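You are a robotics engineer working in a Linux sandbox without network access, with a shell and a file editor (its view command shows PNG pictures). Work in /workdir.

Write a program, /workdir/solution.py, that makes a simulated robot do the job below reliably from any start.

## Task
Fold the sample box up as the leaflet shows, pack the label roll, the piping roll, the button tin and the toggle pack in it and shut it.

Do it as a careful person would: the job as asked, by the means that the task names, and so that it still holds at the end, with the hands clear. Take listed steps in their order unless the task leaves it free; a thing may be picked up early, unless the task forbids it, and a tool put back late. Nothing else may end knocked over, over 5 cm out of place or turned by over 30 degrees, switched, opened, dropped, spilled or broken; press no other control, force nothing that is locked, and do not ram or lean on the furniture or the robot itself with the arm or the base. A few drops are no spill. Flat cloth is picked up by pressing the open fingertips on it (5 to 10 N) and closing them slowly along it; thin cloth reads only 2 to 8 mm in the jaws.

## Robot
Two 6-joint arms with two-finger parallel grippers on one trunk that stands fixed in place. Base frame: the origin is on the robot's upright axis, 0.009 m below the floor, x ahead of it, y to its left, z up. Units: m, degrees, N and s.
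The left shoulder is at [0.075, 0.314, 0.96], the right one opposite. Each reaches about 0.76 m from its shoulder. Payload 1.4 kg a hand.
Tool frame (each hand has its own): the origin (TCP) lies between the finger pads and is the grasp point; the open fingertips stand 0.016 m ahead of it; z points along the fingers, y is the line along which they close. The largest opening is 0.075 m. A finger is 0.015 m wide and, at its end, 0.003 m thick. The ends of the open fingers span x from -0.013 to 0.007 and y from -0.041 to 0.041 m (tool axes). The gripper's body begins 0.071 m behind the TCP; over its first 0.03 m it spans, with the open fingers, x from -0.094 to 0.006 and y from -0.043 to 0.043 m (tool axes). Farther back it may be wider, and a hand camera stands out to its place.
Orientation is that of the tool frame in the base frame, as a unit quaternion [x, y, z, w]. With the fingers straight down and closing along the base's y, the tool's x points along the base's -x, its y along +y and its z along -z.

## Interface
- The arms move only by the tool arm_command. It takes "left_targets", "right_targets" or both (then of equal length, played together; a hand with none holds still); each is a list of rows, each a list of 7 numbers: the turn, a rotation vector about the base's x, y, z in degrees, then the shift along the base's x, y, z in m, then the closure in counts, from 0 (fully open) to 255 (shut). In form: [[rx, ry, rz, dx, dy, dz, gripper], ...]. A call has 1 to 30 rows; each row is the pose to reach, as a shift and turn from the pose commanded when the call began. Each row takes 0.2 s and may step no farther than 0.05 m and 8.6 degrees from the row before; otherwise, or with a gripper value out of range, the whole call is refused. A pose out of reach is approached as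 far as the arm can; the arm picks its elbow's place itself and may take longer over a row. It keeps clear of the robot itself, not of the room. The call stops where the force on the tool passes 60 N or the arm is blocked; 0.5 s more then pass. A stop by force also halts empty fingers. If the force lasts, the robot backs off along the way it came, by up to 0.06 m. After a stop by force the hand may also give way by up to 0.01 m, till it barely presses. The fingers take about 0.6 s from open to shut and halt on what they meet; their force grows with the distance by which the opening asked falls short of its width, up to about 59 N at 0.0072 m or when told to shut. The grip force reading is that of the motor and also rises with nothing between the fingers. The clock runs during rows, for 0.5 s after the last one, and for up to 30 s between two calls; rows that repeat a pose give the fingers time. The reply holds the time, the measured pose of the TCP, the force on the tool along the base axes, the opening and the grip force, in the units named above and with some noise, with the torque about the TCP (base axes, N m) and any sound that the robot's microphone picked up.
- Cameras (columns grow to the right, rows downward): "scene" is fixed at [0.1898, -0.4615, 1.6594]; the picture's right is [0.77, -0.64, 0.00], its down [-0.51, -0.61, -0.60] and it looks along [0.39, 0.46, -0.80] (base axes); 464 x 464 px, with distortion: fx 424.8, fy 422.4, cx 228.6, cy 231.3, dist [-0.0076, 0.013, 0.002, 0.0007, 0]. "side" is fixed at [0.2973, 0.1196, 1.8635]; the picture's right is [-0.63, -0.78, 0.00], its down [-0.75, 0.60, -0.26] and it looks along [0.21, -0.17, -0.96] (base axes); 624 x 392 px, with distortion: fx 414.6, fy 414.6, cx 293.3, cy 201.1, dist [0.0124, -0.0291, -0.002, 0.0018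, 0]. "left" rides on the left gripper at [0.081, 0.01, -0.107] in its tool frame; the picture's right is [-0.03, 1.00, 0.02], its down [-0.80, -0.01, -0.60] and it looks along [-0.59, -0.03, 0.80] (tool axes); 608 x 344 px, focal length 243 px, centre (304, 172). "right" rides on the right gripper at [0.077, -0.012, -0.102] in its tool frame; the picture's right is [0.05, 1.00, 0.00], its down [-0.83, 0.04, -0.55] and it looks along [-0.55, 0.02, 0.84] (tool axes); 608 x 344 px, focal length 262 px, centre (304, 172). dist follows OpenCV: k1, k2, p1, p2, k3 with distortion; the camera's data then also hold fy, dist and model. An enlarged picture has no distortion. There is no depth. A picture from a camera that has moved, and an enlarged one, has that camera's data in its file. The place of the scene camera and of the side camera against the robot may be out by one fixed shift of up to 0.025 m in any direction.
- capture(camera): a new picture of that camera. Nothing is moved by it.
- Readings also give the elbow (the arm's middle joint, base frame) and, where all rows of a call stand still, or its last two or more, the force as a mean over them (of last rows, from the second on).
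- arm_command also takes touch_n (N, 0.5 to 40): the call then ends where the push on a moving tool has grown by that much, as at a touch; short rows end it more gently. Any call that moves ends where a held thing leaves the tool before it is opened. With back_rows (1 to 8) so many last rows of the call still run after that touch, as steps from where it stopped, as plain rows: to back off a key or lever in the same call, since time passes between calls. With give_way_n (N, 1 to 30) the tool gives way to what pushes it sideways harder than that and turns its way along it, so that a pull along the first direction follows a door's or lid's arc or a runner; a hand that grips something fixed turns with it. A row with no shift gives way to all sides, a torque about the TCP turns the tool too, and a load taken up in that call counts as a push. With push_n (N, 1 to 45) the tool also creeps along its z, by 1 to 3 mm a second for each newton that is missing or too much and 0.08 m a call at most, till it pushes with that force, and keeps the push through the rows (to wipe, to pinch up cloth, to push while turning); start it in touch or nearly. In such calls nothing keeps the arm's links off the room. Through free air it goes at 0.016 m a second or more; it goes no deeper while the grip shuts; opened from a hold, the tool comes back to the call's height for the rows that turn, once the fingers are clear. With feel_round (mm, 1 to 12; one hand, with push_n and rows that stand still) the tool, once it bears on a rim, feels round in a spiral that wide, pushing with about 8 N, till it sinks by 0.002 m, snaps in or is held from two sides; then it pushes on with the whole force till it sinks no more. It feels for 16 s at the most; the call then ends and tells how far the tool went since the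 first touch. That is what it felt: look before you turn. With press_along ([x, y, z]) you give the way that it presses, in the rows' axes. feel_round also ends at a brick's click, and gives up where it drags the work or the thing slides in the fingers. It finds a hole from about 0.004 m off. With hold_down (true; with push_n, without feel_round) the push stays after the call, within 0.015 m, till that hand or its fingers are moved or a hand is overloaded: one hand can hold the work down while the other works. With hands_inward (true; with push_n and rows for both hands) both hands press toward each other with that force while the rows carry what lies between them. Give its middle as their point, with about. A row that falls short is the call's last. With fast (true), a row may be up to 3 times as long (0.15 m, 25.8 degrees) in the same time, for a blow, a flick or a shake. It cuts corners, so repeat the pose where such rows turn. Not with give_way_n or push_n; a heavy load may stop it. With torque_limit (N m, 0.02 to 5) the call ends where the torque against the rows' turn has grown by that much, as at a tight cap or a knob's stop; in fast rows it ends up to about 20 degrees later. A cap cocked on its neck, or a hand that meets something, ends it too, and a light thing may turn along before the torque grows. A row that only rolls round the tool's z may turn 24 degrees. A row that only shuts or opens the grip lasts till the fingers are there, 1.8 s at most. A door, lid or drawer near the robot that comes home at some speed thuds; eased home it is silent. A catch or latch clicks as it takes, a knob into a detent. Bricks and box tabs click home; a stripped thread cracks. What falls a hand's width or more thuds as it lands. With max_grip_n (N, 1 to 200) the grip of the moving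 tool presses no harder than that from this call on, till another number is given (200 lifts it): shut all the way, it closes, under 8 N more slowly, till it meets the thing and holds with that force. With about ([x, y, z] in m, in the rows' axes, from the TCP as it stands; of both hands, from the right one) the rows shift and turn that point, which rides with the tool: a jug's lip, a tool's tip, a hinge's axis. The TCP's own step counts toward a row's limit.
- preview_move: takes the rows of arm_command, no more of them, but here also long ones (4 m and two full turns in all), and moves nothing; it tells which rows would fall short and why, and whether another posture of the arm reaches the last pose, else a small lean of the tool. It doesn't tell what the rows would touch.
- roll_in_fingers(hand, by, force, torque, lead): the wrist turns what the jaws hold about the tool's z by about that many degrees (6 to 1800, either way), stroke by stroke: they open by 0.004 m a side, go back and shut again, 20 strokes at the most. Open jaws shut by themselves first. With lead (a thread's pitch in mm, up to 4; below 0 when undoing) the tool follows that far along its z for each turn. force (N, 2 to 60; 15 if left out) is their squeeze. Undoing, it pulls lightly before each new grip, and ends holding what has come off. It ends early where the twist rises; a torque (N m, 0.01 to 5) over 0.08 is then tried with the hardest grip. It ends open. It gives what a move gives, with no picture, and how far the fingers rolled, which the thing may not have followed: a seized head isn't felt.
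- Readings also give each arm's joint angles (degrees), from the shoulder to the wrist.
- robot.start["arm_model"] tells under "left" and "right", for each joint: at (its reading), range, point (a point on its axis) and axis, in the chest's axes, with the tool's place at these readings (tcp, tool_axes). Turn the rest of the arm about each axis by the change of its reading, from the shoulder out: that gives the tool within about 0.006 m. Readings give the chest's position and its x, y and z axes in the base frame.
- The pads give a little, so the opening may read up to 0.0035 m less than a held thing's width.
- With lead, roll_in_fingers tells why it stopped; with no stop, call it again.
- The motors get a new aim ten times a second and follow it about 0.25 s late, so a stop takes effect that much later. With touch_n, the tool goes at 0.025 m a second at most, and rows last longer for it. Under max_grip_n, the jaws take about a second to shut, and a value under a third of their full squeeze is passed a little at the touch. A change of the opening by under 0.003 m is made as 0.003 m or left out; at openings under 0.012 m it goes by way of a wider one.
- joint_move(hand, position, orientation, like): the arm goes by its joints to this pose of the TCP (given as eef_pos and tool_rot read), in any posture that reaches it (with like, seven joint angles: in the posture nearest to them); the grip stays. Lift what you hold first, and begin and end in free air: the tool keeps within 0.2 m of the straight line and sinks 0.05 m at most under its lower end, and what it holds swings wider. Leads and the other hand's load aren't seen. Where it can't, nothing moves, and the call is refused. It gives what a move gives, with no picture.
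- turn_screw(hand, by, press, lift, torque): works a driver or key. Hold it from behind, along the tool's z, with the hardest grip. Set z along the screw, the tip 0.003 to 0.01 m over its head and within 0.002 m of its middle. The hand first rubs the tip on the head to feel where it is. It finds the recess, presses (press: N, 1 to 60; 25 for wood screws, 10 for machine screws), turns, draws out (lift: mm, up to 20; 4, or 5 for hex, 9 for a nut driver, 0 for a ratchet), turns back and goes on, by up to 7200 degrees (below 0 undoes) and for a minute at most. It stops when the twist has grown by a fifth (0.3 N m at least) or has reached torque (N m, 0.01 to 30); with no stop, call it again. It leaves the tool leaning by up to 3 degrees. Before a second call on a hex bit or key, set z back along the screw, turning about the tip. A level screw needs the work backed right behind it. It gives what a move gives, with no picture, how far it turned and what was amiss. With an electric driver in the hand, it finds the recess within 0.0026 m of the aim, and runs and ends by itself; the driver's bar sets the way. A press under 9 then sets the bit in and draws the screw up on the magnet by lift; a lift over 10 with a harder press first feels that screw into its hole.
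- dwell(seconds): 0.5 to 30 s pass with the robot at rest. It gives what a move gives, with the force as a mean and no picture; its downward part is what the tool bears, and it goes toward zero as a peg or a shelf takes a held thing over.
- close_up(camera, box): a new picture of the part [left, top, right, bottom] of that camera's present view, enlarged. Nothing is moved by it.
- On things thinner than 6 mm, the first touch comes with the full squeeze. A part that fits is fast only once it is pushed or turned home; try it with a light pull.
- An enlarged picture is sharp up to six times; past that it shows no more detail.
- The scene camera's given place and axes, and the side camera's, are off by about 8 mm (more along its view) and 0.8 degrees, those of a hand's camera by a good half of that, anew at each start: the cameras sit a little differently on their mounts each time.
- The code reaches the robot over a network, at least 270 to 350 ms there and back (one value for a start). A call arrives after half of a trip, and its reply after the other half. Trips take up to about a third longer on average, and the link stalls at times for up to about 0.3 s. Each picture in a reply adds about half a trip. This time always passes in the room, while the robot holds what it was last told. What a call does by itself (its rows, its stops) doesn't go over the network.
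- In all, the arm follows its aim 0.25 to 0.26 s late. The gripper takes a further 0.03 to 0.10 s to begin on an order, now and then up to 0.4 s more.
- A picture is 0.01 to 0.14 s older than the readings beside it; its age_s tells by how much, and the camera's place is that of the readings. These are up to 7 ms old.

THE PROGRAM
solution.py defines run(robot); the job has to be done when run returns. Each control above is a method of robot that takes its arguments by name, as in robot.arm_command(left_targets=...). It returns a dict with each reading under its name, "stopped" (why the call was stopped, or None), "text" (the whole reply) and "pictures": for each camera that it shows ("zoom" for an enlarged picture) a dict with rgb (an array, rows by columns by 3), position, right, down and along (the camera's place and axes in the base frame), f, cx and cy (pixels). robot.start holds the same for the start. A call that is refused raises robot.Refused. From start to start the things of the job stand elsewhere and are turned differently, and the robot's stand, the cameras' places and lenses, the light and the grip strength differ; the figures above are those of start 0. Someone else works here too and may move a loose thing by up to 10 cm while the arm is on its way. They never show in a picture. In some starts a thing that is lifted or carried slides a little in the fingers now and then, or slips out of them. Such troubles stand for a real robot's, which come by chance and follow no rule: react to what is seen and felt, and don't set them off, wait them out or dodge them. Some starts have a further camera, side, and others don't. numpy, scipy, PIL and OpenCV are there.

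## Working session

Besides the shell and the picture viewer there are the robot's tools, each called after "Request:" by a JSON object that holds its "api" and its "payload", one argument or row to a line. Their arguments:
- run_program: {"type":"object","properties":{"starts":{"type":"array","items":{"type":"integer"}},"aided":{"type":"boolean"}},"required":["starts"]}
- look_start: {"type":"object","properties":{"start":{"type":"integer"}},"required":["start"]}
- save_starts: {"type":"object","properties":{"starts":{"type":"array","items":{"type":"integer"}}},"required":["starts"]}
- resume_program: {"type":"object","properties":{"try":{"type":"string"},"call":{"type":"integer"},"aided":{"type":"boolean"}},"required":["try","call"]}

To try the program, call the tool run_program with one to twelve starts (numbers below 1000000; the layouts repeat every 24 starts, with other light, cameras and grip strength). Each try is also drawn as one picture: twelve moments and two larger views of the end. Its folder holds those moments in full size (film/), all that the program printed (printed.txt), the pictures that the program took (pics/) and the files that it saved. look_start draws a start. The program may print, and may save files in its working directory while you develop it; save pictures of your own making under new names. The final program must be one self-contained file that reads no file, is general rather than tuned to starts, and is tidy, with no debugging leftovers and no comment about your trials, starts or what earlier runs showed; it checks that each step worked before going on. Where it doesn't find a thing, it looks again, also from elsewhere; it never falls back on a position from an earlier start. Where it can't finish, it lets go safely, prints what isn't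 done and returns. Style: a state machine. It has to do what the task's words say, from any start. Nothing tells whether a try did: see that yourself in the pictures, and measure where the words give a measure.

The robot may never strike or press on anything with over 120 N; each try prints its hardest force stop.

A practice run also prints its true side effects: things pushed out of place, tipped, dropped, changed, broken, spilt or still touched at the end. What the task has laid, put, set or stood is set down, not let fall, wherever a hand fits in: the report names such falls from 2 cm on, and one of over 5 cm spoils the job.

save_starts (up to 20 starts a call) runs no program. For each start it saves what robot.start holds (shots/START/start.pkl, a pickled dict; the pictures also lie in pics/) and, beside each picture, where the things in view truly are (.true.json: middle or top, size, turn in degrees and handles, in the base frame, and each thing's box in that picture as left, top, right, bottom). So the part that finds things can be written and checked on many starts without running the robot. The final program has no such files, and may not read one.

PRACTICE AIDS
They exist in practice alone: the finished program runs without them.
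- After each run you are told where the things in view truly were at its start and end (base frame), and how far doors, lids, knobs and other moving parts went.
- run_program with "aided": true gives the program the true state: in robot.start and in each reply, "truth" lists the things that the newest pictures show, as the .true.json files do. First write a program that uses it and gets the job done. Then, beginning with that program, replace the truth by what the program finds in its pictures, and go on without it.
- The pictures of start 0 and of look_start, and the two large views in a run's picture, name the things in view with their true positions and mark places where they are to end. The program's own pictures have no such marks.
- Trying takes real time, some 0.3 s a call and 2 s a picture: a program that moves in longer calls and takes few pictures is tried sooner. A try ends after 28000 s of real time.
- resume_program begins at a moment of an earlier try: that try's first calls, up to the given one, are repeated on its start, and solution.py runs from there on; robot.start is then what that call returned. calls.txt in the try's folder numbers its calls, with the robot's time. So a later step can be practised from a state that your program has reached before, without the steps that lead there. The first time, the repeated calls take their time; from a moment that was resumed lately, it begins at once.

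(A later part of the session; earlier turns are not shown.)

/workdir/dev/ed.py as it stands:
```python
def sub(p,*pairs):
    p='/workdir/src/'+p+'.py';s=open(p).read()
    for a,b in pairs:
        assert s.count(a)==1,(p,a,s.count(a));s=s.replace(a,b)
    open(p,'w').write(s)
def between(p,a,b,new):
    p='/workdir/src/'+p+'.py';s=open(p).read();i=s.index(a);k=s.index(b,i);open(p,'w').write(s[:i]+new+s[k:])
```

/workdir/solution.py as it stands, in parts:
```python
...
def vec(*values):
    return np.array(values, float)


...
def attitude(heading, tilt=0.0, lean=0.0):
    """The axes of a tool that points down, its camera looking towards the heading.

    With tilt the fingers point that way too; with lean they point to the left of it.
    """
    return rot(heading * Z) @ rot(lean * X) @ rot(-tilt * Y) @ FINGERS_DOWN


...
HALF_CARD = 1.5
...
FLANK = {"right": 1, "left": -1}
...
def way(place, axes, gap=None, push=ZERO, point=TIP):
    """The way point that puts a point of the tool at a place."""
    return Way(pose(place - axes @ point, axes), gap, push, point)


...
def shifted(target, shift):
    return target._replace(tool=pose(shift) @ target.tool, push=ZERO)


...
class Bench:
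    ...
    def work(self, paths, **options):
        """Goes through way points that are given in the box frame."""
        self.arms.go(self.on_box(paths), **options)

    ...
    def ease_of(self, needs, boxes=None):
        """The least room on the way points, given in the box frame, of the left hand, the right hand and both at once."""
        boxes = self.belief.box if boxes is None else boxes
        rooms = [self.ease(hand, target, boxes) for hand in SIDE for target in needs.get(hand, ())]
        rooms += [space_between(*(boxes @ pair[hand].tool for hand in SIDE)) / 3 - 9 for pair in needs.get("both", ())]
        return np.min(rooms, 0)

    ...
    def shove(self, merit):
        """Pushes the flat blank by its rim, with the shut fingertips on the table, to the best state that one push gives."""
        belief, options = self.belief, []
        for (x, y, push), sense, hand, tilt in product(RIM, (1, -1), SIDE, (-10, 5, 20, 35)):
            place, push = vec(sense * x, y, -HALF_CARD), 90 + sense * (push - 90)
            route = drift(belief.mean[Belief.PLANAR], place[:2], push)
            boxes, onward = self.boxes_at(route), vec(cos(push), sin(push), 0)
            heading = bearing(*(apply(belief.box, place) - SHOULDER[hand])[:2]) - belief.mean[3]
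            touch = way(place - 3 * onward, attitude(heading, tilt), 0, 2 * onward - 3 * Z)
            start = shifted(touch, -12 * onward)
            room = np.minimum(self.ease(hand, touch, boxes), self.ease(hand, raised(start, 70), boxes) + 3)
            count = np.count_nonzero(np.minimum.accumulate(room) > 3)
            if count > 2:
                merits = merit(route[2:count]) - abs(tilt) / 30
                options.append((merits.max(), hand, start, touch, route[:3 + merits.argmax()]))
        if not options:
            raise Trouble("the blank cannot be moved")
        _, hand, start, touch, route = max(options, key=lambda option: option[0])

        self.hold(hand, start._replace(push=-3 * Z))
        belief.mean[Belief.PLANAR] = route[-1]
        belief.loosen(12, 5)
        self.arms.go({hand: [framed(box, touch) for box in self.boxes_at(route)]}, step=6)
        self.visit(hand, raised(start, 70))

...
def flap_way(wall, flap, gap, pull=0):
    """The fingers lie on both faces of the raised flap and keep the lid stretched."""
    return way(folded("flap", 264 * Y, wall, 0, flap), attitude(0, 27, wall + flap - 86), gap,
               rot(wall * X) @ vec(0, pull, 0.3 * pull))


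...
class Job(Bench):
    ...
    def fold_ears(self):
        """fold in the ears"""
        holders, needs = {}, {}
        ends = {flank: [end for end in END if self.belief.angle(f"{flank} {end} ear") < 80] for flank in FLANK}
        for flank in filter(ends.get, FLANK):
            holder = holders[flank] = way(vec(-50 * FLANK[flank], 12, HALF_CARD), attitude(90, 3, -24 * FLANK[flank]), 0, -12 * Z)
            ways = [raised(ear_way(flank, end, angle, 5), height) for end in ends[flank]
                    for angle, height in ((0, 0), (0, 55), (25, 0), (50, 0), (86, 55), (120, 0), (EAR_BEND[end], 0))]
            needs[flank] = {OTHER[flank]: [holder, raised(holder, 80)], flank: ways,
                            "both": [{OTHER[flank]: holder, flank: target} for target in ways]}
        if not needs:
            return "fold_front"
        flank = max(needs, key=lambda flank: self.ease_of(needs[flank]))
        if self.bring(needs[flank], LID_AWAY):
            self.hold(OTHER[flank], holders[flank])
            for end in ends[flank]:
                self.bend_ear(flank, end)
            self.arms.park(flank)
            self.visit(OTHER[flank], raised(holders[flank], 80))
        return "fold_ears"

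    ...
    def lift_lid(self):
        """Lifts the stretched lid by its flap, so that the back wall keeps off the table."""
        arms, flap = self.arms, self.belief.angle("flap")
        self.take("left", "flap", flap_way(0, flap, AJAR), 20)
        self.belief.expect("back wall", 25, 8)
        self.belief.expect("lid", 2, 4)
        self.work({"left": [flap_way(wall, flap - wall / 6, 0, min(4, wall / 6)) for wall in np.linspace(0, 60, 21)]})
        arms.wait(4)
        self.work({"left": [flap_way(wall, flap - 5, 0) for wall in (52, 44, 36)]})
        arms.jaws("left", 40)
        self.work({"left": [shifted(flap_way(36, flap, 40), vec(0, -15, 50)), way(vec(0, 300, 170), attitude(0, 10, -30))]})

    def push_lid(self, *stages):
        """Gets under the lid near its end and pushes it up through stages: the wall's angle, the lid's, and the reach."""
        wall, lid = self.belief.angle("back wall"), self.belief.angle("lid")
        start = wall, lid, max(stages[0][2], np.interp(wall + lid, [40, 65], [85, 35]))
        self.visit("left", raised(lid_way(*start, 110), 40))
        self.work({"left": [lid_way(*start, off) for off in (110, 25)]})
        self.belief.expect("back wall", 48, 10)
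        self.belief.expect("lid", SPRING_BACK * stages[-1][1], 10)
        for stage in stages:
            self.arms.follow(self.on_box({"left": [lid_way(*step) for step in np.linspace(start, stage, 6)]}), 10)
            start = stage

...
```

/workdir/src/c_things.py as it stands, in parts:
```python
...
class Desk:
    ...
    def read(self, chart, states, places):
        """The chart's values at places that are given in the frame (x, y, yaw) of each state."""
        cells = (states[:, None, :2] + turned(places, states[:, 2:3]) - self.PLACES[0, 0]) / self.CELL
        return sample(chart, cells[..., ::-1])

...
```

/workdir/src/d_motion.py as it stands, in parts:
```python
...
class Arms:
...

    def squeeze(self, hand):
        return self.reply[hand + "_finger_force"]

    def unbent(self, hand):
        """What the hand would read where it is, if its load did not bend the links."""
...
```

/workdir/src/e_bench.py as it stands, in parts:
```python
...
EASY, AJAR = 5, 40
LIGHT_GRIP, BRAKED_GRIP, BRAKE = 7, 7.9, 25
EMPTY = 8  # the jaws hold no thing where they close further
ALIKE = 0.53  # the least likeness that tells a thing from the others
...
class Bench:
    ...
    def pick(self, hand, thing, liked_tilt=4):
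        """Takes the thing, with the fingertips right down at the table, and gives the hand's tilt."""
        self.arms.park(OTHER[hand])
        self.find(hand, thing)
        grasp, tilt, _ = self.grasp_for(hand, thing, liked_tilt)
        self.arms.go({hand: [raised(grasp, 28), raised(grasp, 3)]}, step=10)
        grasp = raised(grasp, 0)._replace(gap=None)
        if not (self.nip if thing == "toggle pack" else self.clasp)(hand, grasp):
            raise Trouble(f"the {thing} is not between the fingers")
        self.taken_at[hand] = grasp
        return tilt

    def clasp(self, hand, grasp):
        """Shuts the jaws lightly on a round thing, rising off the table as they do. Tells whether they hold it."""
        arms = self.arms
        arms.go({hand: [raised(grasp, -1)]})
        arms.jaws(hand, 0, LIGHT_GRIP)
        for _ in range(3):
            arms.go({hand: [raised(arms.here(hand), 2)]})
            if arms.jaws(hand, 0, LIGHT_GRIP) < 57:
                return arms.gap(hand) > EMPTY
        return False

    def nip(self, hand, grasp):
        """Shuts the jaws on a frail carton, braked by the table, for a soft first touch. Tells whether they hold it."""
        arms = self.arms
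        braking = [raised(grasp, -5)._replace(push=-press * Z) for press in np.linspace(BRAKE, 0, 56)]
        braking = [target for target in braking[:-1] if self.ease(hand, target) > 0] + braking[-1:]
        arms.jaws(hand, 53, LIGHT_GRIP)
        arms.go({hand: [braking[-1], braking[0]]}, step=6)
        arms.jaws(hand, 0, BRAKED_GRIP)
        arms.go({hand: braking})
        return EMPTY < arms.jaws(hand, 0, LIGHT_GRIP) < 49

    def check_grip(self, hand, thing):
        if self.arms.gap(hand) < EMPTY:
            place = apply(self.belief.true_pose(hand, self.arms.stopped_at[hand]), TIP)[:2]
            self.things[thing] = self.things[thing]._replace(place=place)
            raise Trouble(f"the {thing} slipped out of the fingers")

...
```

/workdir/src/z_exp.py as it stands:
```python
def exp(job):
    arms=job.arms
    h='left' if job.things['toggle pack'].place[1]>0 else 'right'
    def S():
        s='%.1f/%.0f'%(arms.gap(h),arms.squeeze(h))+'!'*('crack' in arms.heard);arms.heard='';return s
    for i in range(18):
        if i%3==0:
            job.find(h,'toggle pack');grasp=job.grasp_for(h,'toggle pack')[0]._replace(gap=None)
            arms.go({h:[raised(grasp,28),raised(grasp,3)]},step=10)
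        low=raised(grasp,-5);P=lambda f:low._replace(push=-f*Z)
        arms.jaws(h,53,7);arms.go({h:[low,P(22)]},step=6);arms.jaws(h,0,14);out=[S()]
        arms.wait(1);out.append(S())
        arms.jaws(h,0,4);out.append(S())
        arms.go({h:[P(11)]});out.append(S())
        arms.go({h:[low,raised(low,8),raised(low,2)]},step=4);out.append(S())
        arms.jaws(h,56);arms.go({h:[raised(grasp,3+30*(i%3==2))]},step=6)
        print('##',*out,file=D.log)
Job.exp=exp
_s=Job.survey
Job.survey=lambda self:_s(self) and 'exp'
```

```bash
cd /workdir && : > src/z_exp.py && python3 - <<'E'
import sys; sys.path[:0]=['dev']
from ed import *
import re
s=open('src/e_bench.py').read()
a=s.index('    def nip(self'); b=s.index('    def check_grip')
s=s[:a]+s[b:]
open('src/e_bench.py','w').write(s)
sub('e_bench',("LIGHT_GRIP, BRAKED_GRIP, BRAKE = 7, 7.9, 25\n","LIGHT_GRIP = 7\n"),
 ('if not (self.nip if thing == "toggle pack" else self.clasp)(hand, grasp):','if not self.clasp(hand, grasp):'),
 ('Shuts the jaws lightly on a round thing, rising','Shuts the jaws lightly on a thing, rising'))
sub('d_motion',('''    def squeeze(self, hand):
        return self.reply[hand + "_finger_force"]

''',''))
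E
cat src/a_base.py src/c_things.py; awk 'length>120{print FILENAME": "FNR": "length}' src/[a-f]_*.py; grep -n squeeze src/z_dev.py
```

```text
"""Folds a die-cut mailer box, packs four small things in it and shuts it.

Lengths are in mm, angles in degrees and forces in N; poses are 4 x 4 matrices in the base frame.
The box frame lies in the middle of the box's floor, x towards its right side and y towards its lid.
"""
import re
from collections import Counter, namedtuple
from contextlib import suppress
from itertools import product

import cv2
import numpy as np
from numpy.linalg import inv, norm
from scipy.ndimage import gaussian_filter1d, map_coordinates
from scipy.spatial.transform import Rotation


class Trouble(Exception):
    """A step did not go as meant."""


# ---------------------------------------------------------------------------------------- geometry

X, Y, Z = np.eye(3)
ZERO = np.zeros(3)


def vec(*values):
    return np.array(values, float)


def unit(v):
    return v / norm(v, axis=-1, keepdims=True)


def dot(a, b):
    return (a * b).sum(-1)


def sin(angle):
    return np.sin(np.radians(angle))


def cos(angle):
    return np.cos(np.radians(angle))


def bearing(x, y):
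    return np.degrees(np.arctan2(y, x))


def wrap(angle):
    return (angle + 180) % 360 - 180


def rot(turn):
    """The matrix of a rotation vector."""
    return cv2.Rodrigues(np.radians(turn))[0]


def turn_of(matrix):
    return Rotation.from_matrix(matrix[:3, :3]).as_rotvec(degrees=True)


def pose(place, axes=np.eye(3)):
    result = np.eye(4)
    result[:3, :3], result[:3, 3] = axes, place
    return result


def flat_pose(x, y, z, yaw):
    """One or many level poses."""
    rows = cos(yaw), -sin(yaw), 0, x, sin(yaw), cos(yaw), 0, y, 0, 0, 1, z, 0, 0, 0, 1
    return np.stack(np.broadcast_arrays(*rows), -1).reshape(*np.shape(x), 4, 4)


def apply(frame, points):
    return points @ frame[:3, :3].T + frame[:3, 3]


def nudge(frame, change):
    """The frame shifted by change[:3] and turned on the spot by change[3:]."""
    return pose(frame[:3, 3] + change[:3], rot(change[3:]) @ frame[:3, :3])


def change_between(start, end):
    return np.r_[end[:3, 3] - start[:3, 3], turn_of(end[:3, :3] @ start[:3, :3].T)]


def blend(start, end, part):
    return nudge(start, part * change_between(start, end))


def strides(start, end, step, turn):
    """How many steps of at most this length and turn lie between two poses."""
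    change = change_between(start, end)
    return max(1, int(np.ceil(max(norm(change[:3]) / step, norm(change[3:]) / turn))))


# ---------------------------------------------------------------------------------------- the arms

SIDE = {"left": 1, "right": -1}
OTHER = {"left": "right", "right": "left"}
SHOULDER = {hand: vec(60, 300 * side, 960) for hand, side in SIDE.items()}
COLLAR, UPPER_ARM, FOREARM, WRIST, ELBOW_BEND = 20, 264, np.hypot(245, 60), 73.9, bearing(245, 60)
WRIST_TO_TOOL = vec(44.5, 0, 166.2)
JOINT_RANGE = vec([-148, -88, 25, -88, 2, -118], [173, 118, 175, 88, 178, 118])
JOINT_STIFFNESS = vec(80, 80, 80, 10, 10, 10)  # N m / rad
FINGERS_DOWN = np.diag([-1.0, 1.0, -1.0])
BODY, BODY_MARGIN = vec(116, 828), 45  # the x and z of the trunk's front upper edge, and how far the hands keep off
TIP = vec(1, 0, 16)
WIDE = 75
HAND_CORNERS = vec(*[(x, side * y, z) for x, y, z in [(0, 41, 16), (-95, 45, -55), (100, 22, -110), (-45, 54, -170)]
                     for side in (1, -1)])
BALL_RADII = vec(21, 23, 29, 45, 18, 17, 11, 13)


def chain(hand, joints):
    """The tool's pose, and a point on the axis and the axis of each joint."""
    side = SIDE[hand]
    plane = rot(-side * joints[0] * Z)
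    shoulder = SHOULDER[hand] + COLLAR * plane[:, 0]
    elbow = shoulder + UPPER_ARM * plane @ rot(joints[1] * Y)[:, 2]
    cuff = elbow + FOREARM * plane @ rot((joints[1] + joints[2] - ELBOW_BEND) * Y)[:, 2]
    link = plane @ rot(joints[1:4].sum() * Y)
    wrist = cuff + WRIST * link[:, 2]
    axes = link @ rot(-side * (joints[4] - 90) * X) @ rot(-side * joints[5] * Z)
    return (pose(wrist + axes @ WRIST_TO_TOOL, axes),
            vec(SHOULDER[hand], shoulder, elbow, cuff, wrist, wrist),
            vec(-side * Z, plane[:, 1], plane[:, 1], plane[:, 1], -side * link[:, 0], -side * axes[:, 2]))


def wrist_of(hand, tool):
    """The wrist's place from the shoulder, its level direction from there, and the link and the hinge that bear it."""
    wrist, along = tool[..., :3, 3] - tool[..., :3, :3] @ WRIST_TO_TOOL - SHOULDER[hand], tool[..., :3, 2]
    radial = unit(wrist * [1, 1, 0])
    link = unit(dot(along, radial)[..., None] * radial + along * Z)
    return wrist, radial, link, link[..., 2:] * radial - dot(link, radial)[..., None] * Z


def joints_for(hand, tool):
    """The joint angles for one or many poses of the tool; beyond the arm's reach the elbow's is negative."""
    side, (across, closing, along) = SIDE[hand], np.moveaxis(tool[..., :3, :3], -1, 0)
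    wrist, radial, link, hinge = wrist_of(hand, tool)
    normal = radial[..., [1, 0, 2]] * [-1, 1, 0]
    cuff = wrist - WRIST * link
    out, up = dot(cuff, radial) - COLLAR, cuff @ Z
    stretch = (out ** 2 + up ** 2 - UPPER_ARM ** 2 - FOREARM ** 2) / (2 * UPPER_ARM * FOREARM)
    bend = np.degrees(np.arccos(np.clip(stretch, -1, 1)))
    lift = bearing(up, out) - bearing(UPPER_ARM + FOREARM * cos(bend), FOREARM * sin(bend))
    pitch = bearing(link @ Z, dot(link, radial)) % 360 - lift - bend - ELBOW_BEND
    elbow = np.where(stretch <= 1, bend + ELBOW_BEND, UPPER_ARM + FOREARM - np.hypot(out, up))
    return np.stack([-side * bearing(radial @ X, radial @ Y), lift, elbow, pitch,
                     90 + side * np.degrees(np.arcsin(dot(along, normal))),
                     -side * bearing(dot(hinge, across), -dot(hinge, closing))], -1)


def slack(hand, tool):
    """How far the joints stay from their stops, with 3 mm of spare reach as a degree; negative out of reach."""
    joints = joints_for(hand, tool)
    spare = (UPPER_ARM + FOREARM) * (0.996 - cos((joints[..., 2] - ELBOW_BEND) / 2))
    return np.minimum(np.minimum(joints - JOINT_RANGE[0], JOINT_RANGE[1] - joints).min(-1), spare / 3)


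def balls_of(hand, tool):
    """The middles of the balls that cover the wrist's motor, the forearm's end, the gripper and its camera."""
    wrist, radial, link, hinge = wrist_of(hand, tool)
    arm = [25 * hinge, -27 * hinge, -79 * hinge, -55 * link, -WRIST * link - 70 * radial]
    gripper = [tool[..., :3, :3] @ point for point in vec([-30, 0, 86], [25, 0, 86], [135, 0, 56])]
    return SHOULDER[hand] + wrist[..., None, :] + np.stack(arm + gripper, -2)


def space_between(left, right):
    """How far the arms stay apart with their tools at these poses."""
    offsets = balls_of("left", left)[..., None, :] - balls_of("right", right)[..., None, :, :]
    return (norm(offsets, axis=-1) - BALL_RADII - BALL_RADII[:, None]).min((-2, -1))


def levers(hand, joints, point):
    """The torque on each joint (N m) per newton at a point of the tool, one row a joint."""
    tool, pivots, axes = chain(hand, joints)
    return np.cross(axes, apply(tool, point) - pivots) / 1000


def weight_torques(hand, joints):
    tool, pivots, axes = chain(hand, joints)
    masses = [(1, 1.4, pivots[1:3].mean(0)), (2, 1.0, pivots[2:4].mean(0)), (4, 0.85, pivots[4]),
              (5, 0.6, pivots[4] + tool[:3, :3] @ vec(3, 0, 75))]
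    return sum((np.arange(6) <= last) * np.cross(axes, centre - pivots)[:, 2] * -0.00981 * mass
               for last, mass, centre in masses)


def attitude(heading, tilt=0.0, lean=0.0):
    """The axes of a tool that points down, its camera looking towards the heading.

    With tilt the fingers point that way too; with lean they point to the left of it.
    """
    return rot(heading * Z) @ rot(lean * X) @ rot(-tilt * Y) @ FINGERS_DOWN


# ------------------------------------------------------------------------------ the table's things

THINGS = ("label roll", "piping roll", "button tin", "toggle pack")
THING_HEIGHT, THING_RADIUS, TABLE_HALF_WIDTH = 20, 35, 615
TABLE_TOP, CARD = vec([1, 1, 1], [0.75, 0.56, 0.4])  # colours against the table's
Sighting = namedtuple("Sighting", "likeness place yaw")


def grid(centre, reach, cell):
    steps = [cell * np.arange(-(side // cell), side // cell + 1) for side in reach]
    return np.stack(np.meshgrid(*steps, indexing="ij"), -1) + vec(*centre)


def turned(places, yaw):
    x, y = np.moveaxis(places, -1, 0)
    return np.stack([x * cos(yaw) - y * sin(yaw), x * sin(yaw) + y * cos(yaw)], -1)


def outside_box(places, half):
    """How far places lie outside a box round the origin; negative inside."""
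    over = abs(places) - half
    return norm(np.maximum(over, 0), axis=-1) + np.minimum(over.max(-1), 0)


def plan(belief, view, places, height):
    """The view's colours at a grid of places this high over the table; NaN where it does not show them."""
    points = apply(inv(belief.camera(view)), np.insert(places, 2, belief.table + height, -1))
    pixels = view.pixels(points).astype(np.float32)
    black = view.dark & (view.colour[..., 1] < 1.2 * view.colour[..., 0])
    parts = cv2.connectedComponents(black.astype(np.uint8))[1]
    gripper = cv2.dilate(np.isin(parts, parts[-3][parts[-3] > 0]).astype(np.uint8), np.ones((7, 7)))
    colours = cv2.remap(view.colour, pixels[..., 0], pixels[..., 1], cv2.INTER_LINEAR)
    colours[~view.shows(pixels) | (points[..., 2] < 20) | (sample(gripper, pixels, 0) > 0)] = np.nan
    return colours


def looks_of(thing, step):
    """The ways that a thing may look: its yaw, how much narrower a grip has left it, and how bright it is."""
    if thing == "toggle pack":
        return product(range(0, 360, step), [1], [1])
    shapes = [(0, 1), *((yaw, 0.62) for yaw in range(0, 180, step + 15) if "roll" in thing)]
    return [(*shape, light) for shape in shapes for light in ((0.8, 0.93, 1.06) if thing == "label roll" else (1,))]


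def portrait(thing, places, foot, ground, narrowed, light):
    """A thing's colours at the level of its top, and which of the places belong to it or lie close round it.

    Its long side lies along x; its foot shows shifted against its top.
    """
    def beyond(at):
        return outside_box(at, (30, 20.5)) if thing == "toggle pack" else norm(at / (1, narrowed), axis=-1) - 25.5

    rim, white = beyond(places), (0.9, 0.88, 0.94)
    wall = np.min([beyond(places - part * foot) for part in np.linspace(0, 1, 6)], 0)
    layers = {
        "label roll": [(wall, (0.72, 0.71, 0.7)), (rim, (0.9, 0.86, 0.89)), (rim + 14.5, (0.8, 0.66, 0.58)),
                       (rim + 18, (0.94, 0.9, 0.98))],
        "piping roll": [(wall, (0.6, 0.3, 0.18)), (rim, (0.9, 0.48, 0.29)), (rim + 18.5, white)],
        "button tin": [(wall, (0.55, 0.55, 0.55)), (rim, white), (rim + 2, (0.47, 0.58, 0.92))],
        "toggle pack": [(wall, (0.2, 0.33, 0.27)), (outside_box(places + (0, 14), (23, 3.5)), (0.65, 0.72, 0.72)),
                        (outside_box(places - (0, 5), (27, 12.5)), white)],
    }[thing]
    colours = np.interp(wall, [0, 12], [0.72, 0.88])[..., None] * ground
    for outside, colour in layers:
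        colours += np.clip(0.5 - outside / 3, 0, 1)[..., None] * (light * vec(*colour) - colours)
    return colours, wall < 10


def tones(colours):
    return np.sqrt(colours) @ vec([0.3, 2, 0], [0.3, -2, -2], [0.3, 0, 2])


def best_match(belief, view, thing, places, allowed, ground, foot=ZERO[:2]):
    """The place of the grid at which the view looks most like the thing."""
    cell = places[1, 0, 0] - places[0, 0, 0]
    seen = tones(np.nan_to_num(plan(belief, view, places, THING_HEIGHT), nan=0.8)).astype(np.float32)
    sightings = []
    for yaw, *look in looks_of(thing, round(3 * cell ** 2)):
        colours, mask = portrait(thing, turned(grid((0, 0), (48, 48), cell), -yaw), turned(foot, -yaw), ground, *look)
        weights, drawn = mask / mask.sum(), tones(colours) - tones(colours[mask]).mean(0)
        common = sum(cv2.filter2D(seen[..., tone], -1, drawn[..., tone] * weights) for tone in range(3))
        spread = cv2.filter2D((seen ** 2).sum(2), -1, weights) - (cv2.filter2D(seen, -1, weights) ** 2).sum(2)
        likeness = allowed * 2 * common / (spread + (drawn[mask] ** 2).sum(1).mean())
        best = np.unravel_index(likeness.argmax(), likeness.shape)
        sightings.append(Sighting(likeness[best], places[best], yaw))
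    return max(sightings, key=lambda sighting: sighting.likeness)


def sight(belief, views, thing, places, allowed=lambda places: True, grounds=(TABLE_TOP,)):
    """Seeks the thing over a coarse grid in each view and on each ground, then closely round the best places."""
    near, sightings = grid((0, 0), (80, 80), 1), []
    rough = [(best_match(belief, view, thing, places, allowed(places), ground), view, ground)
             for view, ground in product(views, grounds)]
    for (_, place, _), view, ground in sorted(rough, key=lambda found: found[0].likeness)[-3:]:
        camera = belief.camera(view)[:3, 3]
        foot = (camera[:2] - place) * THING_HEIGHT / (camera[2] - belief.table)
        close = (norm(near, axis=-1) < 36) & allowed(place + near)
        sightings.append(best_match(belief, view, thing, place + near, close, ground, foot))
    return max(sightings, key=lambda sighting: sighting.likeness)


def optimise(score, centre, spread, count=400, rounds=8):
    """A state that scores highly, found by drawing ever closer round the best ones so far."""
    random = np.random.default_rng(0)
    states = centre + spread * random.uniform(-1, 1, (10 * count, len(centre)))
    for shrink in 0.25 * 0.6 ** np.arange(rounds):
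        best = states[np.argsort(score(states))[-count // 10:]]
        states = np.r_[best, best.repeat(10, 0) + shrink * spread * random.normal(size=(count, len(centre)))]
    return best[-1]


def off_stand(stand, places):
    return outside_box(turned(places - stand[..., :2], -stand[..., 2]) - (0, 200), (210, 200))


class Desk:
    """The table's edges and the leaflet's stand, as some views show them."""

    CELL = 5
    PLACES = grid((550, 0), (500, 850), CELL)

    def __init__(self, belief, views):
        def chart(feature, height):
            total = seen = 0
            for view in views:
                values = feature(np.log(plan(belief, view, self.PLACES, height)))
                rays = np.insert(self.PLACES, 2, belief.table, -1) - belief.camera(view)[:3, 3]
                weight = np.isfinite(values) * unit(rays)[..., 2] ** 4
                total, seen = total + weight * np.nan_to_num(values), seen + weight
            return cv2.blur(total / (seen + 1e-3), (3, 3))

        def brown(logs):
            return np.clip(logs @ vec(2, -1, -1) / 0.25 - 1, -1, 1)

        def pale_green(logs):
            return np.where(brown(logs) > 0, np.nan, np.clip((logs @ vec(-1, 2.3, -1) + 0.08) / 0.05, -1, 1))

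        def changing(logs):
            slopes = np.concatenate(np.gradient(logs, axis=(0, 1)), -1)
            return np.where(brown(logs) > 0, np.nan, np.minimum(norm(slopes, axis=-1) / 0.06, 1))

        self.table = self.find_table(chart(pale_green, 0), chart(changing, 0))
        blank = edge_points(panel_poses(belief.box, belief.mean[4:]), slice(None, None, 20))[:, :2]
        self.stand = self.find_stand({height: chart(brown, height) for height in (0, 45, 90)}, blank)

    def read(self, chart, states, places):
        """The chart's values at places that are given in the frame (x, y, yaw) of each state."""
        cells = (states[:, None, :2] + turned(places, states[:, 2:3]) - self.PLACES[0, 0]) / self.CELL
        return sample(chart, cells[..., ::-1])

    def find_stand(self, charts, blank):
        """The middle of the stand's front edge and its direction, from the two large pictures on the leaflet."""
        large, paper = [-130, -103, -76, 75, 97, 120], [-185, -165, -35, 0, 35, 160, 185]
        rows = (3, 45, large), (-1, 45, paper), (-1, 0, large), (-1, 90, large)

        def score(states):
            return sum(weight * self.read(charts[height], states, vec(*[(x, height / 2) for x in row])).mean(1)
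                       for weight, height, row in rows) + np.minimum(0, off_stand(states[:, None], blank).min(1) / 30)

        spots = self.table[:2] + turned(vec(*[(x, 400) for x in range(-450, 451, 150)]), self.table[2])
        found = vec(*[optimise(score, vec(*spot, self.table[2]), vec(160, 90, 35), 500) for spot in spots])
        return found[score(found).argmax()]

    def find_table(self, colour, change):
        """The middle of the table's front edge and its direction: the top is of one colour, which ends there."""
        def along_edges(chart, states, depths):
            ends = vec(*product(TABLE_HALF_WIDTH - depths, range(30, 300, 30)))
            places = np.r_[vec(*product(range(-570, 571, 30), depths)), ends, ends * [-1, 1]]
            return self.read(chart, states, places).mean(1)

        def score(states):
            depths = vec(8, 18, 30, 50)
            return (along_edges(colour, states, depths) - along_edges(colour, states, -depths)
                    + 2 * along_edges(change, states, vec(0)) - 2 * along_edges(change, states, depths + 8))

        return optimise(score, vec(230, 0, -90), vec(130, 250, 30))

    def support(self, places):
        """How far places lie within the table's edges."""
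        return -outside_box(turned(places - self.table[:2], -self.table[2]) - (0, 400), (TABLE_HALF_WIDTH, 400))

    def clearance(self, places):
        """How far places lie from the foot of the stand."""
        return off_stand(self.stand, places)


src/e_bench.py: 221: 122
src/e_bench.py: 308: 125
src/f_job.py: 163: 130
src/f_job.py: 443: 124
src/f_job.py: 446: 122
```

```bash
cd /workdir && cat src/b_box.py
```

```text
# ----------------------------------------------------------------------------------------- the box

Panel = namedtuple("Panel", "parent hinge outward length outline")
HALF_CARD = 1.5


def lay_out_panels():
    """The panels of the flat blank, each after the one that it hangs on."""
    middle = {
        "floor": (None, 0, 1, [(86.45, -71.7), (86.45, 71.7)]),
        "front wall": ("floor", -71.7, -1, [(88.3, -118.6), (88.3, -76), (86.5, -71.7)]),
        "wall top": ("front wall", -118.6, -1, [(84, -125.2), (84, -118.6)]),
        "inner wall": ("wall top", -125.2, -1,
                       [(30.5, -169), (31.5, -171.5), (64, -171.5), (65, -169), (81.2, -169), (84, -125.2)]),
        "back wall": ("floor", 71.7, 1, [(86.6, 71.7), (86.6, 118.3)]),
        "lid": ("back wall", 118.3, 1, [(83, 118.3), (83, 251.5)]),
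        "flap": ("lid", 251.5, 1, [(77, 251.5), (65.5, 289.7)]),
    }
    paired = {
        "side": ("floor", (86.45, 0), X, [(86.45, -68.3), (133.9, -68.3), (133.9, 68.3), (86.45, 68.3)]),
        "front ear": ("side", (110, -68.3), -Y,
                      [(90, -68.3), (90, -126.7), (122, -126.7), (132, -107.4), (132, -68.3)]),
        "back ear": ("side", (110, 68.3), Y, [(90, 68.3), (132, 68.3), (132, 102.5), (122, 121.5), (90, 121.5)]),
        "wing": ("lid", (81.7, 192), X,
                 [(81.7, 124.6), (91, 127.5), (99, 133), (107, 143), (121, 167), (121, 229), (81.7, 243.5)]),
    }
    panels = {}

    def add(name, parent, hinge, outward, outline):
        outline = np.c_[outline, np.zeros(len(outline))]
        panels[name] = Panel(parent, hinge, outward, ((outline - hinge) @ outward).max(), outline)

    for name, (parent, y, sense, half) in middle.items():
        add(name, parent, y * Y, sense * Y, np.r_[half, vec(*half[::-1]) * [-1, 1]])
    for (side, sense), (name, (parent, hinge, outward, outline)) in product(FLANK.items(), paired.items()):
        add(f"{side} {name}", parent if parent in middle else f"{side} {parent}", vec(*hinge, 0) * [sense, 1, 1],
            outward * [sense, 1, 1], vec(*outline[::sense]) * [sense, 1])
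    return panels


def sample_edges():
    """Points along both rims of every panel's edges: panel number, place, direction and face."""
    rows = []
    for number, panel in enumerate(PANELS.values()):
        for start, end in zip(panel.outline, np.roll(panel.outline, -1, 0)):
            count = int(norm(end - start) / 5)
            for index, face in product(range(count), (1, -1)):
                place = start + (end - start) * (index + 0.5) / count + face * HALF_CARD * Z
                rows.append((number, place, unit(end - start), face * Z))
    return [np.array(column) for column in zip(*rows)]


FLANK = {"right": 1, "left": -1}
PANELS = lay_out_panels()
FOLDS = list(PANELS)[1:]
EDGE_PANEL, EDGE_PLACE, EDGE_ALONG, EDGE_FACE = sample_edges()
EDGE_OUT = np.cross(EDGE_ALONG, Z)


def fold_pose(panel, angle):
    turn = rot(angle * vec(panel.outward[1], -panel.outward[0], 0))
    return pose(panel.hinge - turn @ panel.hinge, turn)


def panel_poses(floor, angles):
    """Where each panel is, given the floor's pose and the angles of the folds."""
    poses = {"floor": floor}
    for name, angle in zip(FOLDS, angles):
        poses[name] = poses[PANELS[name].parent] @ fold_pose(PANELS[name], angle)
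    return np.array(list(poses.values()))


def folded(name, place, *angles):
    """Where a place of the flat blank gets to, given the angles of the folds from the floor out to its panel."""
    for angle in reversed(angles):
        place, name = apply(fold_pose(PANELS[name], angle), place), PANELS[name].parent
    return place


# ------------------------------------------------------------------------------------------ seeing

class View:
    """A picture of a hand camera, with the pose that the arm read when it was taken."""

    def __init__(self, hand, picture, tool):
        self.hand, self.tool = hand, tool
        self.rgb = picture["rgb"].astype(np.float32)
        self.focal, self.centre = picture["f"], vec(picture["cx"], picture["cy"]) - 0.5
        self.size = vec(*self.rgb.shape[1::-1])
        left, _, right = np.linalg.svd(np.c_[picture["right"], picture["down"], picture["along"]])
        self.mount = inv(tool) @ pose(1000 * vec(*picture["position"]), left @ right)
        smooth = cv2.GaussianBlur(self.rgb, (0, 0), 0.8) + 4
        like_table = np.log(cv2.blur(smooth, (9, 9))) @ vec(-1.3, 2.2, -0.4)
        white = np.median(smooth[like_table >= np.percentile(like_table, 82)], axis=0)
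        self.colour = smooth / white
        self.warmth = (self.rgb / white) @ vec(1, -0.5, -0.5)
        self.card = (np.log(self.colour) @ vec(2, -1, -1) > 0.28) & (self.colour[..., 0] > 0.25)
        self.dark = ~self.card & (self.colour[..., 1] < 0.5)

    def pixels(self, points):
        """The pixels of points that are given in the camera's frame."""
        return self.centre + self.focal * points[..., :2] / np.maximum(points[..., 2:], 10)

    def shows(self, pixels, border=2):
        return ((pixels >= border) & (pixels <= self.size - 1 - border)).all(-1)


def sample(image, pixels, order=1):
    return map_coordinates(image, [pixels[..., 1], pixels[..., 0]], order=order, mode="nearest")


def silhouette(view, poses, shrink=1):
    """The mask that the panels, posed in the camera's frame, cover in the picture."""
    mask = np.zeros(view.card[::shrink, ::shrink].shape, np.uint8)
    for frame, panel in zip(poses, PANELS.values()):
        corners = view.pixels(apply(frame, panel.outline)) / shrink
        cv2.fillPoly(mask, [np.round(8 * corners).astype(np.int32)], 1, shift=3)
    return mask > 0


def edge_points(poses, chosen, places=EDGE_PLACE):
    frames = poses[EDGE_PANEL[chosen]]
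    return np.einsum("nij,nj->ni", frames[:, :3, :3], places[chosen]) + frames[:, :3, 3]


def match_outline(view, poses, reach):
    """Seeks the card's edge within reach pixels across the outline that the model should show.

    Gives the edge samples that were matched, their normals, the pixels found and how many were sought.
    """
    every = np.arange(len(EDGE_PANEL))
    points = edge_points(poses, every)
    along, out, face = (edge_points(poses, every, EDGE_PLACE + step) - points
                        for step in (EDGE_ALONG, EDGE_OUT, EDGE_FACE))
    pixels = view.pixels(points)
    normals = unit(view.pixels(points + along) - pixels + 1e-9)[:, ::-1] * [1, -1]
    normals *= np.sign(((view.pixels(points + out + face) - pixels) * normals).sum(1))[:, None]
    covered = silhouette(view, poses)
    free = ~(sample(covered, pixels + 2 * normals, 0) | sample(covered, pixels + 6 * normals, 0))
    grazed = (points * out).sum(1) * (points * face).sum(1) < 0
    hidden = sample(view.dark, pixels + 4 * normals, 0) | sample(view.dark, pixels - 4 * normals, 0)
    chosen = every[grazed & free & ~hidden & view.shows(pixels, 5) & (points[:, 2] > 30)]
    pixels, normals = pixels[chosen], normals[chosen]

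    offsets = np.arange(-reach - 2, reach + 2.1, 0.5)
    lines = pixels[:, None] + offsets[:, None] * normals[:, None]
    fall = -2 * gaussian_filter1d(sample(view.warmth, lines), 2, axis=1, order=1)
    beyond = lines + 4 * normals[:, None]
    usable = view.shows(lines) & (abs(offsets) <= reach) & ~sample(view.dark | view.card, beyond, 0)
    best = np.clip(np.argmax(fall * usable * np.exp(-0.5 * (offsets / reach) ** 2), 1), 1, len(offsets) - 2)
    rows = np.arange(len(best))
    before, peak, after = (fall[rows, best + step] for step in (-1, 0, 1))
    fine = np.clip(0.5 * (before - after) / np.minimum(before - 2 * peak + after, -1e-6), -1, 1)
    found = pixels + (offsets[best] + 0.5 * fine)[:, None] * normals
    good = (peak > 0.012) & usable[rows, best]
    return chosen[good], normals[good], found[good], len(chosen)


def find_fingertip(view, tip):
    """The pixel of a fingertip that is expected at this point of the tool, or None."""
    side, from_tool = np.sign(tip[1]), inv(view.mount)
    across, along = side * np.arange(-16, 16, 0.1), np.arange(-40, 35, 0.2)
    grid = view.pixels(apply(from_tool, tip + along[:, None, None] * Z + across[:, None] * Y)).astype(np.float32)
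    patch = cv2.remap(view.rgb.max(2), grid[..., 0], grid[..., 1], cv2.INTER_CUBIC)
    finger_level, ground_level = np.percentile(patch[:20], 8), np.median(patch[-150:])
    for _ in range(2):
        dark = cv2.morphologyEx((patch < (finger_level + ground_level) / 2).astype(np.uint8), cv2.MORPH_OPEN,
                                cv2.getStructuringElement(cv2.MORPH_ELLIPSE, (11, 11)))
        labels = cv2.connectedComponents(dark)[1]
        if not labels[0].any():
            return None
        finger = labels == np.bincount(labels[0][labels[0] > 0]).argmax()
        end = np.nonzero(finger.any(1))[0].max()
        if not 110 <= end <= len(along) - 20:
            return None
        middle = int(np.nonzero(finger[end - 25:end - 8])[1].mean())
        finger_level = np.median(patch[end - 55:end - 25][finger[end - 55:end - 25]])
        ground_level = np.percentile(patch[end - 20:end + 18, max(0, middle - 35):middle + 35], 65)
    rows = np.arange(end - 110, end - 20)
    rise = gaussian_filter1d(patch[rows], 5, axis=1, order=1)
    rim = len(across) - 1 - finger[rows, ::-1].argmax(1)
    rim = np.argmax(rise * (abs(np.arange(len(across)) - rim[:, None]) <= 10), 1)
    straight = np.ones(len(rows), bool)
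    for tolerance in (8, 5, 3):
        line = np.polyfit(rows[straight] - rows.mean(), rim[straight], 1)
        straight = abs(np.polyval(line, rows - rows.mean()) - rim) < tolerance
        if straight.mean() < 0.7:
            return None
    if not 15 < finger[end - 25:end - 8].sum(1).mean() < 62:
        return None
    return view.pixels(apply(from_tool, tip + vec(0, across[0] + side * (0.1 * line[1] - 3.6), along[end])))


def error_modes(hand, tool):
    """The ways in which the tool's true pose departs from its reading, one column each, at their usual size."""
    joints = joints_for(hand, tool)
    _, pivots, axes = chain(hand, joints)
    by_joint = np.r_[np.radians(np.cross(axes, tool[:3, 3] - pivots)).T, axes.T]
    by_base = np.eye(6)
    by_base[:3, 3:] = np.radians(np.cross(np.eye(3), tool[:3, 3] - pivots[0])).T
    ripples = [by_joint * vec(1, 1, 1, 2, 2, 2) * 0.14 * np.exp(-((joints - centre) / 30) ** 2)
               for centre in range(-150, 181, 30)]
    return np.hstack([by_joint * vec(1, 1, 1, 2, 2, 2), by_base * vec(3, 3, 3, 0.3, 0.3, 0.3),
                      by_joint * weight_torques(hand, joints) * vec(0, 0.1, 0.2, 1, 2, 0), *ripples])


class Belief:
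    """One Kalman filter over the box's pose and folds, the cameras' mounts and the arms' reading errors."""

    BOX, PLANAR, MODES = 4 + len(FOLDS), [0, 1, 3], 90
    JITTER = vec(0.5, 0.5, 0.5, 0.25, 0.25, 0.25)
    locked = ()

    def __init__(self):
        spread = [80, 100, 12, 180] + [0.2] * len(FOLDS)
        self.mount, self.arm = {}, {}
        for hand in SIDE:
            self.mount[hand] = np.arange(6) + len(spread)
            self.arm[hand] = np.arange(self.MODES) + len(spread) + 6
            spread += [7, 5, 7, 0.4, 0.4, 0.4] + [1] * self.MODES
        self.mean = np.zeros(len(spread))
        self.mean[:3] = 450, 0, 740
        self.cov = np.diag(np.square(spread))

    @property
    def box(self):
        return flat_pose(*self.mean[:4])

    @property
    def table(self):
        return self.mean[2] - HALF_CARD

    def angle(self, fold):
        return self.mean[4 + FOLDS.index(fold)]

    def doubt(self, fold):
        return np.sqrt(np.diag(self.cov)[4 + FOLDS.index(fold)])

    def expect(self, fold, angle, spread):
        index = 4 + FOLDS.index(fold)
        self.cov[index] = self.cov[:, index] = 0
        self.mean[index], self.cov[index, index] = angle, spread ** 2

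    def lock(self, angles):
        """These folds are held at their angles for good."""
        self.locked = tuple(angles)
        for fold, angle in angles.items():
            self.expect(fold, angle, 1)

    def loosen(self, shift, turn):
        """The box may have slid by about this much."""
        self.cov[self.PLANAR, self.PLANAR] += np.square([shift, shift, turn])

    def unsettle(self, folds, spread):
        """Those of these folds that have been bent may have given by about this much."""
        for fold in folds:
            if self.angle(fold) > 10 and self.doubt(fold) < spread and fold not in self.locked:
                self.expect(fold, self.angle(fold), spread)

    def true_pose(self, hand, read):
        return nudge(read, error_modes(hand, read) @ self.mean[self.arm[hand]])

    def reading_for(self, hand, true):
        read = true
        for _ in range(2):
            read = nudge(true, -error_modes(hand, read) @ self.mean[self.arm[hand]])
        return read

    def camera(self, view):
        return self.true_pose(view.hand, view.tool) @ nudge(view.mount, self.mean[self.mount[view.hand]])

    def see_fingertips(self, view, gap):
        """Learns how the camera sits on the hand from where both fingertips show."""
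        tips = vec(*[(6, side * (gap / 2 + 1.9), 16) for side in (-1, 1)])
        found = [find_fingertip(view, tip) for tip in tips]
        if any(pixel is None for pixel in found):
            return False
        index = self.mount[view.hand]

        def predict(error):
            return view.pixels(apply(inv(nudge(view.mount, error)), tips - [[0, -0.6, 0], [0, 0.6, 0]])).ravel()

        error, cov = self.mean[index], self.cov[np.ix_(index, index)]
        for _ in range(3):
            slope = np.transpose([predict(error + 0.01 * step) - predict(error) for step in np.eye(6)]) / 0.01
            surprise = np.ravel(found) - predict(error) + slope @ (error - self.mean[index])
            weight = inv(slope @ cov @ slope.T + 0.1 * np.eye(4))
            gain = self.cov[:, index] @ slope.T @ weight
            error = self.mean[index] + gain[index] @ surprise
        if surprise @ weight @ surprise > 25:
            return False
        self.mean += gain @ surprise
        self.cov -= gain @ slope @ self.cov[index]
        return True

    def see_box(self, view, search=False):
        """Fits the box's outline in the view and, if that succeeds, learns from it."""
        pick = np.eye(len(self.mean))
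        link = np.vstack([pick[:self.BOX], pick[self.mount[view.hand]],
                          error_modes(view.hand, view.tool) @ pick[self.arm[view.hand]]])
        prior, cov = link @ self.mean, link @ self.cov @ link.T
        cov[-6:, -6:] += np.diag(self.JITTER ** 2)
        fit = OutlineFit(view, prior, cov)
        starts = fit.likely_starts() if search else fit.fold_starts()
        quality, state, left_over = max((fit.refine(start) for start in starts), key=fit.credit)
        if quality < 0.7:
            return False
        gain = self.cov @ link.T @ inv(cov)
        self.mean += gain @ (state - prior)
        self.cov -= gain @ (cov - left_over) @ gain.T
        self.cov = (self.cov + self.cov.T) / 2
        return True


class OutlineFit:
    """Fits a state (box pose, folds, mount error, tool error) with a Gaussian prior to one view."""

    def __init__(self, view, prior, cov):
        self.view, self.prior, self.cov = view, prior, cov

    def poses(self, state):
        camera = nudge(self.view.tool, state[-6:]) @ nudge(self.view.mount, state[-12:-6])
        return panel_poses(inv(camera) @ flat_pose(*state[:4]), state[4:-12])

    def overlap(self, state):
        model, card = silhouette(self.view, self.poses(state), 4), self.view.card[::4, ::4]
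        return np.count_nonzero(model & card) / (1 + np.count_nonzero(model & ~self.view.dark[::4, ::4] | card))

    def credit(self, result):
        """A fit's quality, less a little for folds that are not where they were expected."""
        quality, state, _ = result
        surprise = abs(state - self.prior)[4:Belief.BOX] / np.sqrt(np.diag(self.cov))[4:Belief.BOX]
        return quality - 0.015 * min(surprise.max(), 4)

    def fold_starts(self):
        """The prior, and the same with the folds that are in doubt anywhere from flat to beyond their prior."""
        spread = np.sqrt(np.diag(self.cov))
        spread[:4] = spread[Belief.BOX:] = spread[spread < 6] = 0
        furthest = np.where(spread, self.prior + spread, 0)
        parts = np.linspace(0, 1, int(np.ceil(furthest.max() / 9)))
        return [self.prior, *(np.where(spread, part * furthest, self.prior) for part in parts)]

    def likely_starts(self):
        """A few states whose silhouettes cover the card well, found by random search."""
        random = np.random.default_rng(0)
        spread = np.sqrt(np.diag(self.cov)) * (np.arange(len(self.prior)) < Belief.BOX)

        def best(states, count):
            return sorted(states, key=self.overlap)[-count:]

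        def around(state, scale, count):
            return [state, *(state + scale * random.normal(size=(count, len(state))))]

        starts = best(around(self.prior, spread, 600), 24)
        for scale, kept in ((30, 24), (20, 20), (15, 16), (12, 12), (8, 8), (5, 6), (3, 5)):
            scale = np.minimum(spread / 2, np.where(np.arange(len(spread)) == 3, scale / 2, scale))
            starts = best([best(around(start, scale, 25), 1)[0] for start in starts], kept)
        return starts

    def refine(self, state):
        """Gives the share of the outline that fits, the fitted state and its covariance."""
        view, stiffness, prior = self.view, inv(self.cov), self.prior.copy()
        prior[4:Belief.BOX] = state[4:Belief.BOX]
        for reach in (36, 26, 18, 12, 8, 5, 4, 4):
            chosen, normals, found, sought = match_outline(view, self.poses(state), reach)
            if len(chosen) < 25:
                return 0, state, self.cov

            def misses(trial):
                return ((found - view.pixels(edge_points(self.poses(trial), chosen))) * normals).sum(1)

            miss = misses(state)
            slope = np.transpose([miss - misses(state + 0.01 * step) for step in np.eye(len(state))]) / 0.01
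            move = np.zeros(len(state))
            for _ in range(4):
                weight = (1 + ((miss - slope @ move) / (0.25 * reach)) ** 2) ** -1.5 / (0.4 * reach) ** 2
                information = slope.T @ (slope * weight[:, None]) + stiffness
                move = np.linalg.solve(information, slope.T @ (weight * miss) + stiffness @ (prior - state))
            state = state + move
        return np.count_nonzero(abs(miss - slope @ move) < 2) / max(sought, 50), state, inv(information)
```

```bash
cd /workdir && python3 - <<'E'
import sys; sys.path[:0]=['dev']
from ed import *
sub('e_bench',
 ('"""The least room on the way points, given in the box frame, of the left hand, the right hand and both at once."""',
  '"""The least room on the way points, given in the box frame, of either hand and of both at once."""'),
 ('"""Pushes the flat blank by its rim, with the shut fingertips on the table, to the best state that one push gives."""',
  '"""Pushes the flat blank by its rim, the shut fingertips on the table, as far as one push does any good."""'))
sub('f_job',
 ('''            holder = holders[flank] = way(vec(-50 * FLANK[flank], 12, HALF_CARD), attitude(90, 3, -24 * FLANK[flank]), 0, -12 * Z)
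''','''            sense = FLANK[flank]
            holder = holders[flank] = way(vec(-50 * sense, 12, HALF_CARD), attitude(90, 3, -24 * sense), 0, -12 * Z)
'''),
 ('''        self.work({"left": [shifted(flap_way(36, flap, 40), vec(0, -15, 50)), way(vec(0, 300, 170), attitude(0, 10, -30))]})
''','''        self.work({"left": [shifted(flap_way(36, flap, 40), vec(0, -15, 50)),
                            way(vec(0, 300, 170), attitude(0, 10, -30))]})
'''),
 ('"""Gets under the lid near its end and pushes it up through stages: the wall\'s angle, the lid\'s, and the reach."""',
  '"""Gets under the lid near its end and pushes it up by stages: the wall\'s angle, the lid\'s, and the reach."""'))
E
./build final && awk 'length>120' solution.py; wc solution.py; python3 -m pyflakes solution.py 2>&1 | head; cp solution.py dev/final_130.py
```

```text
 1956 11790 98598 solution.py
python3.13: No module named pyflakes
```

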